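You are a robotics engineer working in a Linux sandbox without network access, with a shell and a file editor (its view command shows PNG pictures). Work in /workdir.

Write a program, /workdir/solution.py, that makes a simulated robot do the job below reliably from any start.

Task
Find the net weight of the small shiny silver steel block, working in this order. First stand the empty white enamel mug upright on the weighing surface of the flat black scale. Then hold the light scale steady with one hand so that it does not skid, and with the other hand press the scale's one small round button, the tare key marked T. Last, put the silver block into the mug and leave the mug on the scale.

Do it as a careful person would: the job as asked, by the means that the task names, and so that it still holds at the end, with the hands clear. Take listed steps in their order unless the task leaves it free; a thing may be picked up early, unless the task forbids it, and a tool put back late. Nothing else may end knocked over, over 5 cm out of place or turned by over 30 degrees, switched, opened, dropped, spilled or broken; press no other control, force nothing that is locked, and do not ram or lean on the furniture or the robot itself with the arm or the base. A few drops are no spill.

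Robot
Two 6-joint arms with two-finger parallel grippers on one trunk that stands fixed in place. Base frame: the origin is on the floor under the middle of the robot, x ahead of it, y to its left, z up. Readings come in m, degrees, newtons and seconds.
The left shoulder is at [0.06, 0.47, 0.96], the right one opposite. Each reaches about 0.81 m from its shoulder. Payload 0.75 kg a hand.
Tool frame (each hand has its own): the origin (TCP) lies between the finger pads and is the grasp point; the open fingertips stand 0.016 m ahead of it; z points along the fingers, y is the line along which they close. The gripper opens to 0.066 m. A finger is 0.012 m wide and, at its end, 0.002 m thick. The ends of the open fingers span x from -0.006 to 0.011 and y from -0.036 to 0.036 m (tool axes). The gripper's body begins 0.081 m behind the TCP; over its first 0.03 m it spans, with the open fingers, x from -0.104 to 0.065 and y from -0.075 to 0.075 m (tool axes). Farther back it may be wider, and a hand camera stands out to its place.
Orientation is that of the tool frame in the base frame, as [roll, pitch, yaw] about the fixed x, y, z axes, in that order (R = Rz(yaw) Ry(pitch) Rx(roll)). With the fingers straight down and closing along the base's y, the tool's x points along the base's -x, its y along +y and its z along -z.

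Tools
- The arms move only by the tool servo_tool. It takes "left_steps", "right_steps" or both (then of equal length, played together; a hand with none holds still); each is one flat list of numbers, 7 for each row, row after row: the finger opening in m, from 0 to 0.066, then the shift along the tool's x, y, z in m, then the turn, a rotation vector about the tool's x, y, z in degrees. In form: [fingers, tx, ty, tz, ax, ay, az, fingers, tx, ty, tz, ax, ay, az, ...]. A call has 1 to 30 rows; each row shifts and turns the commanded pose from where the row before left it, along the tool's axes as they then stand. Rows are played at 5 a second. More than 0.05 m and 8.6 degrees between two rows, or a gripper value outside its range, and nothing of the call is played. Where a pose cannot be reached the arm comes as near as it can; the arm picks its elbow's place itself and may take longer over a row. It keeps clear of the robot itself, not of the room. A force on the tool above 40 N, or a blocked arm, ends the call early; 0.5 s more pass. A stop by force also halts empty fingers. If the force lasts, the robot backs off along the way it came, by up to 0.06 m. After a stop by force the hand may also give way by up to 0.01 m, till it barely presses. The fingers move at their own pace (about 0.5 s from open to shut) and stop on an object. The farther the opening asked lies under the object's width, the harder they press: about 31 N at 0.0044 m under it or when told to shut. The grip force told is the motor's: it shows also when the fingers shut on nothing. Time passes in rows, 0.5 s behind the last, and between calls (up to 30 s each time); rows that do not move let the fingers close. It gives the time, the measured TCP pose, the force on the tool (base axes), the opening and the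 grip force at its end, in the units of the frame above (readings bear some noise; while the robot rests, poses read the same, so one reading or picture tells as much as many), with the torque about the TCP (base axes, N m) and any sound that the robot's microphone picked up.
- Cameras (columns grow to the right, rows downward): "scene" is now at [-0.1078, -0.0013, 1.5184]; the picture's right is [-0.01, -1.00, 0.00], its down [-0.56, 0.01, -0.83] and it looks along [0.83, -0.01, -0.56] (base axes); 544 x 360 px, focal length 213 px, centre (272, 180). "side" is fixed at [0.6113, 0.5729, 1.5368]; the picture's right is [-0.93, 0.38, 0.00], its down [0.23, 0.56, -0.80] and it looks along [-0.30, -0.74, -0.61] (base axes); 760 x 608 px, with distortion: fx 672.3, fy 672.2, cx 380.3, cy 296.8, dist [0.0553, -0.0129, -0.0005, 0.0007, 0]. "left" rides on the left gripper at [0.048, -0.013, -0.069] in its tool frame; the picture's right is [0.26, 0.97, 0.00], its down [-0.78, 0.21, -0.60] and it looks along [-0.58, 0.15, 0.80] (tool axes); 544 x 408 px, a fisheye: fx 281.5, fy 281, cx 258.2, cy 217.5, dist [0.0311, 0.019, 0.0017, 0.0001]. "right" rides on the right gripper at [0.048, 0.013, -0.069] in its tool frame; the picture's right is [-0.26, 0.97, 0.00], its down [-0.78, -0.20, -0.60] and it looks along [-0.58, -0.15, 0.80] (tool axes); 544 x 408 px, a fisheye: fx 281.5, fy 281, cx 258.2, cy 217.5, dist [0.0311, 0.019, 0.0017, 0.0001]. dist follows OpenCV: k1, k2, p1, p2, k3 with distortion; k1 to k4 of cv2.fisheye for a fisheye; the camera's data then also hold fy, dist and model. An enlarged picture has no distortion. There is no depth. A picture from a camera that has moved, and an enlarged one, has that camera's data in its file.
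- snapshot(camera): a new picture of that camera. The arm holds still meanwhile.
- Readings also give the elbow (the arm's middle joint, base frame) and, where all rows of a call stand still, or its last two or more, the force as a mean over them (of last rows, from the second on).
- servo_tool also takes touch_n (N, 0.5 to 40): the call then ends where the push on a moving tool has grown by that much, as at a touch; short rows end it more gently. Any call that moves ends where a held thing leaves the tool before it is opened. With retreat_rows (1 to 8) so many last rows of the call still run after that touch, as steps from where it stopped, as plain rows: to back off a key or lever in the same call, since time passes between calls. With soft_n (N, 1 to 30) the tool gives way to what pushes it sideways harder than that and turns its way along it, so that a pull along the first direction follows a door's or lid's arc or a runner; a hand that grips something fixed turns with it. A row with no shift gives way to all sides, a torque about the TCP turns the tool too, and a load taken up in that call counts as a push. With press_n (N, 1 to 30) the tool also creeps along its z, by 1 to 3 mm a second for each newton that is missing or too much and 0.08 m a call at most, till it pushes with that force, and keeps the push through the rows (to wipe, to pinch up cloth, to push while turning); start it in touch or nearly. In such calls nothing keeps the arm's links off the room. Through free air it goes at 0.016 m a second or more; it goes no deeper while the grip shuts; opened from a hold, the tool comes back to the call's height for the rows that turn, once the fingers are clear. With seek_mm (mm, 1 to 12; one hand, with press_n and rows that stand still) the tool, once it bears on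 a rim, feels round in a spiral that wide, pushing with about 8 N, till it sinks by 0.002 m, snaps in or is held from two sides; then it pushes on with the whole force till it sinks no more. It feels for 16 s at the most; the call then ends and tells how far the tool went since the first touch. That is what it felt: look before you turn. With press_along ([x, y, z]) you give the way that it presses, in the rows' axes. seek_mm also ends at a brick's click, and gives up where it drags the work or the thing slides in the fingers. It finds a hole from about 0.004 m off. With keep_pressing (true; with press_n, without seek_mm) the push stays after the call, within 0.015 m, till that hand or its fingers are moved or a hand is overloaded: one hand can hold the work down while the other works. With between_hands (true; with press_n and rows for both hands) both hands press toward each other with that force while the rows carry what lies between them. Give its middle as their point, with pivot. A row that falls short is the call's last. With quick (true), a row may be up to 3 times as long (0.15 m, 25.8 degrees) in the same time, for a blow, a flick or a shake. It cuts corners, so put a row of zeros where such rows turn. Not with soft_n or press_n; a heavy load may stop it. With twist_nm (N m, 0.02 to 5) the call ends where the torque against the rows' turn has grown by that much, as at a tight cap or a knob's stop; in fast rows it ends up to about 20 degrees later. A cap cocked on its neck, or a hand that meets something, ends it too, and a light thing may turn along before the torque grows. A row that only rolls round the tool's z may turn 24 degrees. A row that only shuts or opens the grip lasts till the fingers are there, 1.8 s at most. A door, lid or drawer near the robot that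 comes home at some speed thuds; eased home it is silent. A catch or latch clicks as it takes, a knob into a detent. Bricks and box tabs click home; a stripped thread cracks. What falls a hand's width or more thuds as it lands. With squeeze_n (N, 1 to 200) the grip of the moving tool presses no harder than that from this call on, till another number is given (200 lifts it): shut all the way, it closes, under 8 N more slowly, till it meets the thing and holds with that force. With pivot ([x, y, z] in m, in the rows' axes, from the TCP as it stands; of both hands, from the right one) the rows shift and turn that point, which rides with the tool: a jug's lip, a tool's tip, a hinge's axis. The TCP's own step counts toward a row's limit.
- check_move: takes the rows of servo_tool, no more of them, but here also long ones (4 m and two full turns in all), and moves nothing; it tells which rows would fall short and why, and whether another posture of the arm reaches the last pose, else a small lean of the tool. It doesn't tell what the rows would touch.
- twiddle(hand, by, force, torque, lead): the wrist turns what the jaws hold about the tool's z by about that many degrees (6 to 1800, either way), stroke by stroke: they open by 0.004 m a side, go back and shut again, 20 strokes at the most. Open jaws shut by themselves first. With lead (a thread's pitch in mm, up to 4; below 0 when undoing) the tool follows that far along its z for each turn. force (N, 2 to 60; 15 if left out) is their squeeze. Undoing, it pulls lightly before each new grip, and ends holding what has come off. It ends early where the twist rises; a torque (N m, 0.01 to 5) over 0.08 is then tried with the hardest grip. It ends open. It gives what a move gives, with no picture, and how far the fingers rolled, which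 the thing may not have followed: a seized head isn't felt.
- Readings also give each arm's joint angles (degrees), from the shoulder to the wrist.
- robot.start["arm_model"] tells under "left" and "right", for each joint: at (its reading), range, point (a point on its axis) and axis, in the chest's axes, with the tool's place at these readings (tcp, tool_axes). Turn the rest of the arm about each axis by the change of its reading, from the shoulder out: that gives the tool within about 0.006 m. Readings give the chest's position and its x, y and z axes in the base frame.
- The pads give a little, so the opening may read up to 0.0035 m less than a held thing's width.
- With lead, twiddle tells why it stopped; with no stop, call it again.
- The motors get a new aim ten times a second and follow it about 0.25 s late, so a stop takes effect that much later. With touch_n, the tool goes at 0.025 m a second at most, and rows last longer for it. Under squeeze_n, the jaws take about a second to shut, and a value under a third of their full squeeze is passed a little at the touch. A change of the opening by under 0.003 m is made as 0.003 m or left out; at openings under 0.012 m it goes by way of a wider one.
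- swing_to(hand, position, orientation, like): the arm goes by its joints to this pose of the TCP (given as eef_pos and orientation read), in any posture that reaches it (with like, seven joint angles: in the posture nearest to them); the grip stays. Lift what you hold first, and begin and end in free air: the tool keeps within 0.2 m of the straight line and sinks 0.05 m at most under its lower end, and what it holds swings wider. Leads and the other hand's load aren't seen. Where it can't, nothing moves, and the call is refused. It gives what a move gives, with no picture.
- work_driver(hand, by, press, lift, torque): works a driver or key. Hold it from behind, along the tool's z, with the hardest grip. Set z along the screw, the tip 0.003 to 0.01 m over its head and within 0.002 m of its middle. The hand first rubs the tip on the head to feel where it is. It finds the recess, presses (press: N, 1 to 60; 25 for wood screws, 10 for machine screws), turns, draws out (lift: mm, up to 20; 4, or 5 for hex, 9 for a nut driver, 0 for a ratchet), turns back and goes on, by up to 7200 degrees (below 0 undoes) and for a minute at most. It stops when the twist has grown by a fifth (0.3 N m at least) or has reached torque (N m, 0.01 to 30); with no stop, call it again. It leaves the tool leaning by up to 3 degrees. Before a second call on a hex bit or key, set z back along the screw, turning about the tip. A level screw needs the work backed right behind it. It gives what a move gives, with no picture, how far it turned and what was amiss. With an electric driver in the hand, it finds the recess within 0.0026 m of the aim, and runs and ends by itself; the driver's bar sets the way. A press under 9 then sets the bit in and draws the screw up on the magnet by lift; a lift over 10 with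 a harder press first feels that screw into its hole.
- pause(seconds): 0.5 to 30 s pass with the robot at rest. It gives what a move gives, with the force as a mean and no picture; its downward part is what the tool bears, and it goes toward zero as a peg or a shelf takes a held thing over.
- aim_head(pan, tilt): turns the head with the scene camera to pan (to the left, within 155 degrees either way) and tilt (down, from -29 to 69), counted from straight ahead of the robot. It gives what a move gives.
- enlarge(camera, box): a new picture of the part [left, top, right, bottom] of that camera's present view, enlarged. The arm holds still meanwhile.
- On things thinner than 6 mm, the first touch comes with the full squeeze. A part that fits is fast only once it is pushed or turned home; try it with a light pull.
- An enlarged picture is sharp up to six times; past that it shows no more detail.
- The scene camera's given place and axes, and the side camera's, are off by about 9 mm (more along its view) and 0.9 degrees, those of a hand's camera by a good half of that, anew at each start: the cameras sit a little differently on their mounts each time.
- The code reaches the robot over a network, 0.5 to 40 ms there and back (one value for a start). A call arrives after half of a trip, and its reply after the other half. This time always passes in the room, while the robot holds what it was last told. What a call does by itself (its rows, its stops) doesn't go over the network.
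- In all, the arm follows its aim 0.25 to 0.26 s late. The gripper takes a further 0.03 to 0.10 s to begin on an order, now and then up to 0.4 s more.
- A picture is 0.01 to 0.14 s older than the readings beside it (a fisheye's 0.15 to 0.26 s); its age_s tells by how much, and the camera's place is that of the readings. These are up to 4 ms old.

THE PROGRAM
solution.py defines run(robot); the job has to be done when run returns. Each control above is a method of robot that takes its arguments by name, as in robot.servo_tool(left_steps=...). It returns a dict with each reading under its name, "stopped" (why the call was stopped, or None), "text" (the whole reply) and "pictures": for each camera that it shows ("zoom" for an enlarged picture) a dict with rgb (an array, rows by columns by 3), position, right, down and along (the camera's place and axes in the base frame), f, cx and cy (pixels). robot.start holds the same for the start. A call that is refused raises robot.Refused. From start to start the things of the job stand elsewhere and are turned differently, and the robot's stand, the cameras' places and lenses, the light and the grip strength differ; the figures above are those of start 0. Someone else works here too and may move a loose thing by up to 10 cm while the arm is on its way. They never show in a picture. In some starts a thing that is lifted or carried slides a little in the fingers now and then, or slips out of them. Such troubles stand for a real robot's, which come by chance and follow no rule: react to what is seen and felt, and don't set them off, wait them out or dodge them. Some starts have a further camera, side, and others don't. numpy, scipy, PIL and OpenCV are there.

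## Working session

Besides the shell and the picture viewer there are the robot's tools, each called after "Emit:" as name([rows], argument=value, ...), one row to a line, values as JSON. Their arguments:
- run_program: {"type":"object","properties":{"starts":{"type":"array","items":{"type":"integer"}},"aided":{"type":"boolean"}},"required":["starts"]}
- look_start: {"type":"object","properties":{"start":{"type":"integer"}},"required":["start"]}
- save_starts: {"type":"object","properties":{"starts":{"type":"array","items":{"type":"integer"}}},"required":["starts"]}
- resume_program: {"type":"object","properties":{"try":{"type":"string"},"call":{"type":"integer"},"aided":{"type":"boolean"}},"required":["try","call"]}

Start 0 reads:
t: 0.0
left_eef_pos: [0.3098, 0.1721, 1.1661]
left_orientation: [179.5, -0.4, 179.9]
left_wrist_force: [-0.7, 0.4, 0.0]
left_torque: [-0.03, 0.0, -0.01]
left_width: 0.066
left_gripper_force: 0.1
left_joint angles: [50.0, 11.5, 0.0, 54.2, 0.0, 115.0, 49.9]
left_elbow: [0.136, 0.3799, 1.2421]
right_eef_pos: [0.2713, -0.1029, 1.1664]
right_orientation: [-179.5, -0.3, -179.9]
right_wrist_force: [-1.0, -1.0, -0.6]
right_torque: [-0.03, 0.01, 0.01]
right_width: 0.066
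right_gripper_force: 0.1
right_joint angles: [60.1, 21.5, 0.0, 38.8, 0.0, 120.4, 59.9]
right_elbow: [0.1429, -0.327, 1.217]
chest position: [-0.0, 0.0001, 0.96]
chest axes: [[1.0, 0.0004, 0.0], [-0.0004, 1.0, 0.0], [0.0, 0.0, 1.0]]
head pan, tilt: [-0.8, 33.9]
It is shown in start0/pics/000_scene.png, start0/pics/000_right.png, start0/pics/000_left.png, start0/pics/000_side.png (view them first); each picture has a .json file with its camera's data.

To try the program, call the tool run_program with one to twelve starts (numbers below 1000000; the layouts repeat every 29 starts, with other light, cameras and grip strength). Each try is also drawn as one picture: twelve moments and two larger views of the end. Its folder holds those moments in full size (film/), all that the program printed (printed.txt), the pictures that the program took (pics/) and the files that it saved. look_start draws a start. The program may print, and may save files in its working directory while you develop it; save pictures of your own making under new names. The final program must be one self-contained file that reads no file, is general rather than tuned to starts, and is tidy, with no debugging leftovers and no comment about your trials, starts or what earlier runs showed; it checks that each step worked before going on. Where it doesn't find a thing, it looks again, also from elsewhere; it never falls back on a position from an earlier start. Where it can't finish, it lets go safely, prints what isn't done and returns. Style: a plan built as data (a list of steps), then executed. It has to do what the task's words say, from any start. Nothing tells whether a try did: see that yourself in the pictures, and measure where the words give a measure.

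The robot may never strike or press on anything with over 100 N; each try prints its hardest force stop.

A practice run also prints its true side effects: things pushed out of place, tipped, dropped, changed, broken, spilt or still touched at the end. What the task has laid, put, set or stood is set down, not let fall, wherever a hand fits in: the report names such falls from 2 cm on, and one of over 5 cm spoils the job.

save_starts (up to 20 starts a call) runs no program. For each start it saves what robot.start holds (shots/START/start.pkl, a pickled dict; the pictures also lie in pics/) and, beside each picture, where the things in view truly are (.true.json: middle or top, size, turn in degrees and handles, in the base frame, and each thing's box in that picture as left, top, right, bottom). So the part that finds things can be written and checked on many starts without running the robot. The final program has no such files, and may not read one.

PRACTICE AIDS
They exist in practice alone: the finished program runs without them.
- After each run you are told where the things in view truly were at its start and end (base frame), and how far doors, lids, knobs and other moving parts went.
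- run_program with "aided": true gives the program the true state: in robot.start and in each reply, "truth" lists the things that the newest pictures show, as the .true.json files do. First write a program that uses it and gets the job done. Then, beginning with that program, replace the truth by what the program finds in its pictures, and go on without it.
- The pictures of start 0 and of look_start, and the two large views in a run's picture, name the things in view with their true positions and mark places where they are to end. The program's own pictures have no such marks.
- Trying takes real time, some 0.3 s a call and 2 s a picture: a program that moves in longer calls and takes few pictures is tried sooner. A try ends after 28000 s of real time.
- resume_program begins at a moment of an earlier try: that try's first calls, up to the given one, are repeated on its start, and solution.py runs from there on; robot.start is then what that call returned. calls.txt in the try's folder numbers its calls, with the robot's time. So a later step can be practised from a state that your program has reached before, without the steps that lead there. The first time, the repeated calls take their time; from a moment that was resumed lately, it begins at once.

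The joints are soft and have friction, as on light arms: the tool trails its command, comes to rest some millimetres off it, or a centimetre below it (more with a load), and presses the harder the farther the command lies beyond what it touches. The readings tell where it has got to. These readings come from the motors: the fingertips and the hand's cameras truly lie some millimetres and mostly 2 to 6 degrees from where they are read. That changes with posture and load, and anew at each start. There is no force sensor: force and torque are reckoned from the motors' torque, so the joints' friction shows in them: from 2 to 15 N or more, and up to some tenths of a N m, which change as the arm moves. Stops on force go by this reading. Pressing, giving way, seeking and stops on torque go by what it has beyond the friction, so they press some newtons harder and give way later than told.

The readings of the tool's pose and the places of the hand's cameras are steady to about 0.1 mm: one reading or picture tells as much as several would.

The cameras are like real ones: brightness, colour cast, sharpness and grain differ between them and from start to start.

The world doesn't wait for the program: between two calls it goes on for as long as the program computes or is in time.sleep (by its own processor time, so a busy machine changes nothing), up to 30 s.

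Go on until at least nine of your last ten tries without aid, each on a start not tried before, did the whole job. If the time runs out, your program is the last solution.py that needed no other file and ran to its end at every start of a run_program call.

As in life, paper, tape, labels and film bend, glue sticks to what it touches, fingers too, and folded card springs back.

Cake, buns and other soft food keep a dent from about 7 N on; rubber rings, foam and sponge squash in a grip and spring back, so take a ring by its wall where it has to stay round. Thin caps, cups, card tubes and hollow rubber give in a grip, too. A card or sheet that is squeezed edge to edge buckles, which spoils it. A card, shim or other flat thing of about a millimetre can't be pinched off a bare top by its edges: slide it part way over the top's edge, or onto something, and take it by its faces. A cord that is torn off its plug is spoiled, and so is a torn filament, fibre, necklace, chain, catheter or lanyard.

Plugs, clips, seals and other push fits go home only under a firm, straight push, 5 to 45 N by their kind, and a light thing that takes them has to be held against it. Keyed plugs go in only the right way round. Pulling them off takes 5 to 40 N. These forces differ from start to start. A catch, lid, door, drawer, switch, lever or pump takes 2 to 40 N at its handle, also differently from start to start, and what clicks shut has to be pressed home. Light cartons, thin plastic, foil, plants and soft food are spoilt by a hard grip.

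```bash
cd /workdir; ls -laR . | head -50; nproc; free -g; python3 -V; pip list 2>/dev/null | head -50
```

```text
.:
total 16
drwxr-xr-x  4 agent agent 4096 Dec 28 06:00 .
drwxr-xr-x 22 root  root  4096 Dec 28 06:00 ..
drwxr-xr-x  2 agent agent 4096 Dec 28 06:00 pics
drwxr-xr-x  3 agent agent 4096 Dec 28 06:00 start0

./pics:
total 8
drwxr-xr-x 2 agent agent 4096 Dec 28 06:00 .
drwxr-xr-x 4 agent agent 4096 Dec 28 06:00 ..

./start0:
total 12
drwxr-xr-x 3 agent agent 4096 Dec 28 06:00 .
drwxr-xr-x 4 agent agent 4096 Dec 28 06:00 ..
drwxr-xr-x 2 agent agent 4096 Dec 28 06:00 pics

./start0/pics:
total 1552
drwxr-xr-x 2 agent agent   4096 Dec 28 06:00 .
drwxr-xr-x 3 agent agent   4096 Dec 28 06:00 ..
-rw-r--r-- 1 agent agent    270 Jan  1  1970 000_left.json
-rw-r--r-- 1 agent agent 300363 Jan  1  1970 000_left.png
-rw-r--r-- 1 agent agent    272 Jan  1  1970 000_right.json
-rw-r--r-- 1 agent agent 321216 Jan  1  1970 000_right.png
-rw-r--r-- 1 agent agent    200 Jan  1  1970 000_scene.json
-rw-r--r-- 1 agent agent 294698 Jan  1  1970 000_scene.png
-rw-r--r-- 1 agent agent    276 Jan  1  1970 000_side.json
-rw-r--r-- 1 agent agent 642036 Jan  1  1970 000_side.png
2
               total        used        free      shared  buff/cache   available
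Mem:               3           0           3           0           0           3
Swap:              0           0           0
Python 3.13.15
```

View /workdir/start0/pics/000_scene.png

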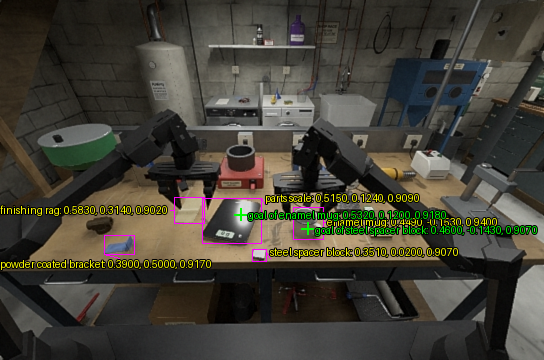

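View /workdir/start0/pics/000_right.png

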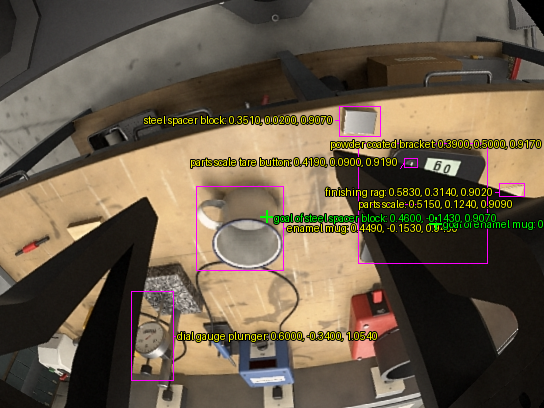

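View /workdir/start0/pics/000_left.png

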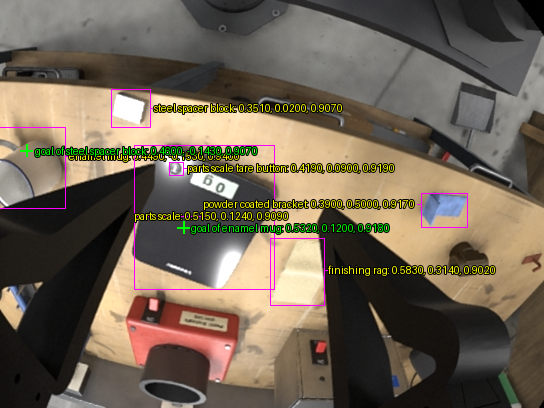

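View /workdir/start0/pics/000_side.png

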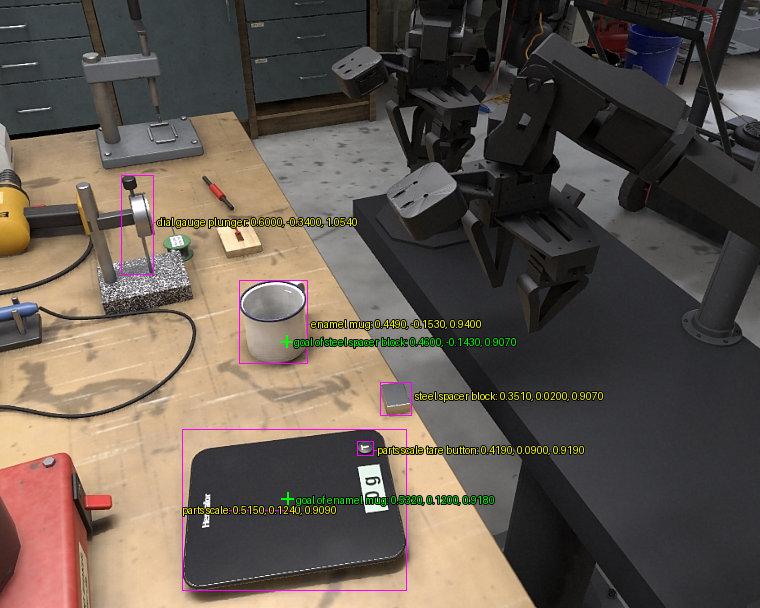

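Emit:
save_starts(starts=[0,1,2,3,4,5,6,7,8,9,10,11,12,13,14,15,16,17,18,19])

```text
shots/0: start.pkl, pics/000_scene.true.json, pics/000_right.true.json, pics/000_left.true.json, pics/000_side.true.json
shots/1: start.pkl, pics/000_scene.true.json, pics/000_right.true.json, pics/000_left.true.json, pics/000_side.true.json
shots/2: start.pkl, pics/000_scene.true.json, pics/000_right.true.json, pics/000_left.true.json, pics/000_side.true.json
shots/3: start.pkl, pics/000_scene.true.json, pics/000_right.true.json, pics/000_left.true.json, pics/000_side.true.json
shots/4: start.pkl, pics/000_scene.true.json, pics/000_right.true.json, pics/000_left.true.json, pics/000_side.true.json
shots/5: start.pkl, pics/000_scene.true.json, pics/000_right.true.json, pics/000_left.true.json, pics/000_side.true.json
shots/6: start.pkl, pics/000_scene.true.json, pics/000_right.true.json, pics/000_left.true.json, pics/000_side.true.json
shots/7: start.pkl, pics/000_scene.true.json, pics/000_right.true.json, pics/000_left.true.json, pics/000_side.true.json
shots/8: start.pkl, pics/000_scene.true.json, pics/000_right.true.json, pics/000_left.true.json, pics/000_side.true.json
shots/9: start.pkl, pics/000_scene.true.json, pics/000_right.true.json, pics/000_left.true.json, pics/000_side.true.json
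shots/10: start.pkl, pics/000_scene.true.json, pics/000_right.true.json, pics/000_left.true.json, pics/000_side.true.json
shots/11: start.pkl, pics/000_scene.true.json, pics/000_right.true.json, pics/000_left.true.json, pics/000_side.true.json
shots/12: start.pkl, pics/000_scene.true.json, pics/000_right.true.json, pics/000_left.true.json, pics/000_side.true.json
shots/13: start.pkl, pics/000_scene.true.json, pics/000_right.true.json, pics/000_left.true.json, pics/000_side.true.json
shots/14: start.pkl, pics/000_scene.true.json, pics/000_right.true.json, pics/000_left.true.json, pics/000_side.true.json
shots/15: start.pkl, pics/000_scene.true.json, pics/000_right.true.json, pics/000_left.true.json, pics/000_side.true.json
shots/16: start.pkl, pics/000_scene.true.json, pics/000_right.true.json, pics/000_left.true.json, pics/000_side.true.json
shots/17: start.pkl, pics/000_scene.true.json, pics/000_right.true.json, pics/000_left.true.json, pics/000_side.true.json
shots/18: start.pkl, pics/000_scene.true.json, pics/000_right.true.json, pics/000_left.true.json, pics/000_side.true.json
shots/19: start.pkl, pics/000_scene.true.json, pics/000_right.true.json, pics/000_left.true.json, pics/000_side.true.json
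```

Emit:
save_starts(starts=[20,21,22,23,24,25,26,27,28,29,30,31,32,33,34,35,36,37,38,39])

```text
shots/20: start.pkl, pics/000_scene.true.json, pics/000_right.true.json, pics/000_left.true.json, pics/000_side.true.json
shots/21: start.pkl, pics/000_scene.true.json, pics/000_right.true.json, pics/000_left.true.json, pics/000_side.true.json
shots/22: start.pkl, pics/000_scene.true.json, pics/000_right.true.json, pics/000_left.true.json, pics/000_side.true.json
shots/23: start.pkl, pics/000_scene.true.json, pics/000_right.true.json, pics/000_left.true.json, pics/000_side.true.json
shots/24: start.pkl, pics/000_scene.true.json, pics/000_right.true.json, pics/000_left.true.json, pics/000_side.true.json
shots/25: start.pkl, pics/000_scene.true.json, pics/000_right.true.json, pics/000_left.true.json, pics/000_side.true.json
shots/26: start.pkl, pics/000_scene.true.json, pics/000_right.true.json, pics/000_left.true.json, pics/000_side.true.json
shots/27: start.pkl, pics/000_scene.true.json, pics/000_right.true.json, pics/000_left.true.json, pics/000_side.true.json
shots/28: start.pkl, pics/000_scene.true.json, pics/000_right.true.json, pics/000_left.true.json, pics/000_side.true.json
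shots/29: start.pkl, pics/000_scene.true.json, pics/000_right.true.json, pics/000_left.true.json, pics/000_side.true.json
shots/30: start.pkl, pics/000_scene.true.json, pics/000_right.true.json, pics/000_left.true.json, pics/000_side.true.json
shots/31: start.pkl, pics/000_scene.true.json, pics/000_right.true.json, pics/000_left.true.json, pics/000_side.true.json
shots/32: start.pkl, pics/000_scene.true.json, pics/000_right.true.json, pics/000_left.true.json, pics/000_side.true.json
shots/33: start.pkl, pics/000_scene.true.json, pics/000_right.true.json, pics/000_left.true.json, pics/000_side.true.json
shots/34: start.pkl, pics/000_scene.true.json, pics/000_right.true.json, pics/000_left.true.json, pics/000_side.true.json
shots/35: start.pkl, pics/000_scene.true.json, pics/000_right.true.json, pics/000_left.true.json, pics/000_side.true.json
shots/36: start.pkl, pics/000_scene.true.json, pics/000_right.true.json, pics/000_left.true.json, pics/000_side.true.json
shots/37: start.pkl, pics/000_scene.true.json, pics/000_right.true.json, pics/000_left.true.json, pics/000_side.true.json
shots/38: start.pkl, pics/000_scene.true.json, pics/000_right.true.json, pics/000_left.true.json, pics/000_side.true.json
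shots/39: start.pkl, pics/000_scene.true.json, pics/000_right.true.json, pics/000_left.true.json, pics/000_side.true.json
```

```bash
cd /workdir; ls shots/0 shots/0/pics; cat shots/0/pics/*.true.json; python3 -c "
import pickle
s=pickle.load(open('shots/0/start.pkl','rb'))
for k,v in s.items():
    if k=='pictures':
        for c,p in v.items():
            print(c,{a:(b if a!='rgb' else b.shape) for a,b in p.items()})
    else: print(k,':',v)
"
```

```text
shots/0:
pics
start.pkl

shots/0/pics:
000_left.json
000_left.png
000_left.true.json
000_right.json
000_right.png
000_right.true.json
000_scene.json
000_scene.png
000_scene.true.json
000_side.json
000_side.png
000_side.true.json
{"time_s": 0.0, "things": [{"name": "enamel mug", "centre": [0.449, -0.153, 0.94], "size": [0.118, 0.086, 0.08], "yaw": -136.0, "tilt": 0, "foot_top_z": [0.9, 0.98], "handles": [[0.408, -0.193, 0.951]], "box": [-18, 127, 65, 208]}, {"name": "parts scale pan", "top": [0.532, 0.12, 0.918], "size": [0.146, 0.14], "yaw": -103.0}, {"name": "parts scale", "centre": [0.515, 0.124, 0.909], "size": [0.17, 0.22, 0.018], "yaw": -103.0, "tilt": 0, "foot_top_z": [0.9, 0.918], "box": [134, 145, 274, 289]}, {"name": "parts scale tare button", "centre": [0.419, 0.09, 0.919], "handles": [[0.419, 0.09, 0.921]], "moves": "slides", "axis": [0.0, 0.0, -1.0], "now": -0.0, "shut_open": [0.0, 0.002], "box": [169, 162, 183, 175]}, {"name": "steel spacer block", "centre": [0.351, 0.02, 0.907], "size": [0.04, 0.03, 0.015], "yaw": -100.0, "tilt": 0, "foot_top_z": [0.9, 0.915], "box": [111, 89, 150, 127]}, {"name": "finishing rag", "centre": [0.583, 0.314, 0.902], "corners": [[0.51, 0.359, 0.901], [0.51, 0.281, 0.901], [0.663, 0.279, 0.901], [0.659, 0.357, 0.902]], "top_z": 0.913, "own_corners": [[0.663, 0.279, 0.901],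 [0.659, 0.279, 0.903], [0.51, 0.281, 0.901], [0.507, 0.284, 0.901]], "lies_open": 0.55, "box": [270, 238, 324, 305]}, {"name": "powder coated bracket", "centre": [0.39, 0.5, 0.917], "size": [0.08, 0.04, 0.035], "yaw": 100.0, "tilt": 0, "foot_top_z": [0.9, 0.935], "box": [421, 193, 467, 227]}, {"name": "dial gauge plunger", "centre": [0.6, -0.34, 1.054], "handles": [[0.6, -0.34, 1.083]], "moves": "slides", "axis": [0.0, 0.0, 1.0], "now": -0.0, "shut_open": [0.0, 0.03]}]}{"time_s": 0.0, "things": [{"name": "enamel mug", "centre": [0.449, -0.153, 0.94], "size": [0.118, 0.086, 0.08], "yaw": -136.0, "tilt": 0, "foot_top_z": [0.9, 0.98], "handles": [[0.408, -0.193, 0.951]], "box": [196, 186, 283, 270]}, {"name": "parts scale pan", "top": [0.532, 0.12, 0.918], "size": [0.146, 0.14], "yaw": -103.0}, {"name": "parts scale", "centre": [0.515, 0.124, 0.909], "size": [0.17, 0.22, 0.018], "yaw": -103.0, "tilt": 0, "foot_top_z": [0.9, 0.918], "box": [358, 143, 487, 263]}, {"name": "parts scale tare button", "centre": [0.419, 0.09, 0.919], "handles": [[0.419, 0.09, 0.921]], "moves": "slides", "axis": [0.0, 0.0, -1.0], "now": -0.0, "shut_open": [0.0, 0.002], "box": [404, 158, 417, 167]}, {"name": "steel spacer block", "centre": [0.351, 0.02, 0.907], "size": [0.04, 0.03, 0.015], "yaw": -100.0, "tilt": 0, "foot_top_z": [0.9, 0.915], "box": [339, 106, 380, 136]}, {"name": "finishing rag", "centre": [0.583, 0.314, 0.902], "corners": [[0.51, 0.359, 0.901], [0.51, 0.281, 0.901], [0.663, 0.279, 0.901], [0.659, 0.357, 0.902]], "top_z": 0.913, "own_corners": [[0.663, 0.279, 0.901], [0.659, 0.279, 0.903], [0.51, 0.281, 0.901], [0.507, 0.284, 0.901]], "lies_open": 0.55, "box": [499, 183, 524, 196]}, {"name": "powder coated bracket", "centre": [0.39, 0.5, 0.917], "size": [0.08, 0.04, 0.035], "yaw":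 100.0, "tilt": 0, "foot_top_z": [0.9, 0.935], "box": [571, 105, 597, 146]}, {"name": "dial gauge plunger", "centre": [0.6, -0.34, 1.054], "handles": [[0.6, -0.34, 1.083]], "moves": "slides", "axis": [0.0, 0.0, 1.0], "now": -0.0, "shut_open": [0.0, 0.03], "box": [131, 291, 173, 380]}]}{"time_s": 0.0, "things": [{"name": "enamel mug", "centre": [0.449, -0.153, 0.94], "size": [0.118, 0.086, 0.08], "yaw": -136.0, "tilt": 0, "foot_top_z": [0.9, 0.98], "handles": [[0.408, -0.193, 0.951]], "box": [293, 207, 323, 239]}, {"name": "parts scale pan", "top": [0.532, 0.12, 0.918], "size": [0.146, 0.14], "yaw": -103.0}, {"name": "parts scale", "centre": [0.515, 0.124, 0.909], "size": [0.17, 0.22, 0.018], "yaw": -103.0, "tilt": 0, "foot_top_z": [0.9, 0.918], "box": [202, 198, 261, 243]}, {"name": "parts scale tare button", "centre": [0.419, 0.09, 0.919], "handles": [[0.419, 0.09, 0.921]], "moves": "slides", "axis": [0.0, 0.0, -1.0], "now": -0.0, "shut_open": [0.0, 0.002]}, {"name": "steel spacer block", "centre": [0.351, 0.02, 0.907], "size": [0.04, 0.03, 0.015], "yaw": -100.0, "tilt": 0, "foot_top_z": [0.9, 0.915], "box": [252, 249, 266, 261]}, {"name": "finishing rag", "centre": [0.583, 0.314, 0.902], "corners": [[0.51, 0.359, 0.901], [0.51, 0.281, 0.901], [0.663, 0.279, 0.901], [0.659, 0.357, 0.902]], "top_z": 0.913, "own_corners": [[0.663, 0.279, 0.901], [0.659, 0.279, 0.903], [0.51, 0.281, 0.901], [0.507, 0.284, 0.901]], "lies_open": 0.55, "box": [174, 197, 204, 223]}, {"name": "powder coated bracket", "centre": [0.39, 0.5, 0.917], "size": [0.08, 0.04, 0.035], "yaw": 100.0, "tilt": 0, "foot_top_z": [0.9, 0.935], "box": [104, 235, 134, 254]}, {"name": "dial gauge plunger", "centre": [0.6, -0.34, 1.054], "handles": [[0.6, -0.34, 1.083]], "moves": "slides", "axis": [0.0, 0.0, 1.0],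 "now": -0.0, "shut_open": [0.0, 0.03]}]}{"time_s": 0.0, "things": [{"name": "enamel mug", "centre": [0.449, -0.153, 0.94], "size": [0.118, 0.086, 0.08], "yaw": -136.0, "tilt": 0, "foot_top_z": [0.9, 0.98], "handles": [[0.408, -0.193, 0.951]], "box": [239, 280, 307, 363]}, {"name": "parts scale pan", "top": [0.532, 0.12, 0.918], "size": [0.146, 0.14], "yaw": -103.0}, {"name": "parts scale", "centre": [0.515, 0.124, 0.909], "size": [0.17, 0.22, 0.018], "yaw": -103.0, "tilt": 0, "foot_top_z": [0.9, 0.918], "box": [182, 429, 406, 590]}, {"name": "parts scale tare button", "centre": [0.419, 0.09, 0.919], "handles": [[0.419, 0.09, 0.921]], "moves": "slides", "axis": [0.0, 0.0, -1.0], "now": -0.0, "shut_open": [0.0, 0.002], "box": [357, 441, 373, 455]}, {"name": "steel spacer block", "centre": [0.351, 0.02, 0.907], "size": [0.04, 0.03, 0.015], "yaw": -100.0, "tilt": 0, "foot_top_z": [0.9, 0.915], "box": [380, 382, 411, 415]}, {"name": "finishing rag", "centre": [0.583, 0.314, 0.902], "corners": [[0.51, 0.359, 0.901], [0.51, 0.281, 0.901], [0.663, 0.279, 0.901], [0.659, 0.357, 0.902]], "top_z": 0.913, "own_corners": [[0.663, 0.279, 0.901], [0.659, 0.279, 0.903], [0.51, 0.281, 0.901], [0.507, 0.284, 0.901]], "lies_open": 0.55}, {"name": "powder coated bracket", "centre": [0.39, 0.5, 0.917], "size": [0.08, 0.04, 0.035], "yaw": 100.0, "tilt": 0, "foot_top_z": [0.9, 0.935]}, {"name": "dial gauge plunger", "centre": [0.6, -0.34, 1.054], "handles": [[0.6, -0.34, 1.083]], "moves": "slides", "axis": [0.0, 0.0, 1.0], "now": -0.0, "shut_open": [0.0, 0.03], "box": [121, 175, 153, 274]}]}stopped : None
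text : t: 0.0
left_eef_pos: [0.3098, 0.1721, 1.1661]
left_orientation: [179.5, -0.4, 179.9]
left_wrist_force: [-0.7, 0.4, 0.0]
left_torque: [-0.03, 0.0, -0.01]
left_width: 0.066
left_gripper_force: 0.1
left_joint angles: [50.0, 11.5, 0.0, 54.2, 0.0, 115.0, 49.9]
left_elbow: [0.136, 0.3799, 1.2421]
right_eef_pos: [0.2713, -0.1029, 1.1664]
right_orientation: [-179.5, -0.3, -179.9]
right_wrist_force: [-1.0, -1.0, -0.6]
right_torque: [-0.03, 0.01, 0.01]
right_width: 0.066
right_gripper_force: 0.1
right_joint angles: [60.1, 21.5, 0.0, 38.8, 0.0, 120.4, 59.9]
right_elbow: [0.1429, -0.327, 1.217]
chest position: [-0.0, 0.0001, 0.96]
chest axes: [[1.0, 0.0004, 0.0], [-0.0004, 1.0, 0.0], [0.0, 0.0, 1.0]]
head pan, tilt: [-0.8, 33.9]
t : 0.0
left_eef_pos : [0.3098, 0.1721, 1.1661]
left_orientation : [179.5, -0.4, 179.9]
left_wrist_force : [-0.7, 0.4, 0.0]
left_torque : [-0.03, 0.0, -0.01]
left_width : 0.066
left_gripper_force : 0.1
left_joint angles : [50.0, 11.5, 0.0, 54.2, 0.0, 115.0, 49.9]
left_elbow : [0.136, 0.3799, 1.2421]
right_eef_pos : [0.2713, -0.1029, 1.1664]
right_orientation : [-179.5, -0.3, -179.9]
right_wrist_force : [-1.0, -1.0, -0.6]
right_torque : [-0.03, 0.01, 0.01]
right_width : 0.066
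right_gripper_force : 0.1
right_joint angles : [60.1, 21.5, 0.0, 38.8, 0.0, 120.4, 59.9]
right_elbow : [0.1429, -0.327, 1.217]
chest position : [-0.0, 0.0001, 0.96]
chest axes : [[1.0, 0.0004, 0.0], [-0.0004, 1.0, 0.0], [0.0, 0.0, 1.0]]
head pan, tilt : [-0.8, 33.9]
scene {'position': array([-1.0780e-01, -1.3000e-03,  1.5184e+00]), 'right': array([-0.013 , -0.9999,  0.    ]), 'down': array([-0.5579,  0.0073, -0.8299]), 'along': array([ 0.8298, -0.0108, -0.5579]), 'f': 212.8, 'cx': 272.0, 'cy': 180.0, 'age_s': 0.023, 'rgb': (360, 544, 3)}
right {'position': array([ 0.2238, -0.0898,  1.2367]), 'right': array([ 0.2543,  0.967 , -0.0115]), 'down': array([ 0.7796, -0.1979,  0.5941]), 'along': array([ 0.5723, -0.16  , -0.8043]), 'f': 281.5, 'cx': 258.2, 'cy': 217.5, 'fy': 281.0, 'dist': array([0.0311, 0.019 , 0.0017, 0.0001]), 'model': 'fisheye', 'age_s': 0.188, 'rgb': (408, 544, 3)}
left {'position': array([0.2623, 0.1575, 1.2346]), 'right': array([-0.2546,  0.967 ,  0.0104]), 'down': array([0.781 , 0.1992, 0.5919]), 'along': array([ 0.5703,  0.1588, -0.8059]), 'f': 281.5, 'cx': 258.2, 'cy': 217.5, 'fy': 281.0, 'dist': array([0.0311, 0.019 , 0.0017, 0.0001]), 'model': 'fisheye', 'age_s': 0.176, 'rgb': (408, 544, 3)}
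side {'position': array([0.6113, 0.5729, 1.5368]), 'right': array([-0.9256,  0.3784,  0.    ]), 'down': array([ 0.2292,  0.5605, -0.7958]), 'along': array([-0.3012, -0.7366, -0.6056]), 'f': 672.3, 'cx': 380.3, 'cy': 296.8, 'fy': 672.2, 'dist': array([ 0.0553, -0.0129, -0.0005,  0.0007,  0.    ]), 'model': 'radial', 'age_s': 0.03, 'rgb': (608, 760, 3)}
arm_model : {'left': {'at': [49.99, 11.46, 0.0, 54.23, 0.03, 115.03, 49.88], 'range': [[-175.0, 175.0], [-104.0, 70.0], [0.0, 0.0], [2.0, 178.0], [-175.0, 175.0], [-105.0, 126.0], [-175.0, 175.0]], 'point': [[0.06, 0.47, -0.048], [0.06, 0.47, 0.0], [0.06, 0.47, 0.0], [0.1359, 0.3796, 0.2822], [0.253, 0.24, 0.3645], [0.3116, 0.1702, 0.4057], [0.3107, 0.1712, 0.301]], 'axis': [[0.0, 0.0, -1.0], [0.7659, 0.6429, 0.0], [0.0, 0.0, 0.0], [0.7659, 0.6429, 0.0], [-0.5859, 0.698, -0.4117], [0.766, 0.6428, -0.0004], [0.0084, -0.0094, 0.9999]], 'slides': [False, False, False, False, False, False, False], 'tcp': [0.31, 0.1721, 0.206], 'tool_axes': [[-1.0, 0.0013, 0.0076], [0.0014, 1.0, 0.0094], [-0.0076, 0.0094, -0.9999]]}, 'right': {'at': [60.05, 21.47, 0.0, 38.8, 0.05, 120.38, 59.91], 'range': [[-175.0, 175.0], [-104.0, 70.0], [0.0, 0.0], [2.0, 178.0], [-175.0, 175.0], [-105.0, 126.0], [-175.0, 175.0]], 'point': [[0.06, -0.47, -0.0481], [0.06, -0.47, 0.0], [0.06, -0.47, 0.0], [0.1425, -0.3269, 0.2574], [0.2292, -0.1764, 0.3566], [0.2725, -0.1011, 0.4062], [0.2719, -0.1021, 0.3014]], 'axis': [[0.0, 0.0, 1.0], [-0.8665, 0.4992, 0.0], [0.0, 0.0, 0.0], [-0.8665, 0.4992, 0.0], [0.4335, 0.7524, 0.4959], [-0.8667, 0.4989, 0.0007], [-0.0063, -0.0094, -0.9999]], 'slides': [False, False, False, False, False, False, False], 'tcp': [0.2714, -0.103, 0.2064], 'tool_axes': [[-1.0, -0.002, 0.0055], [-0.0021, 1.0, -0.0094], [-0.0055, -0.0094, -0.9999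]]}}
```

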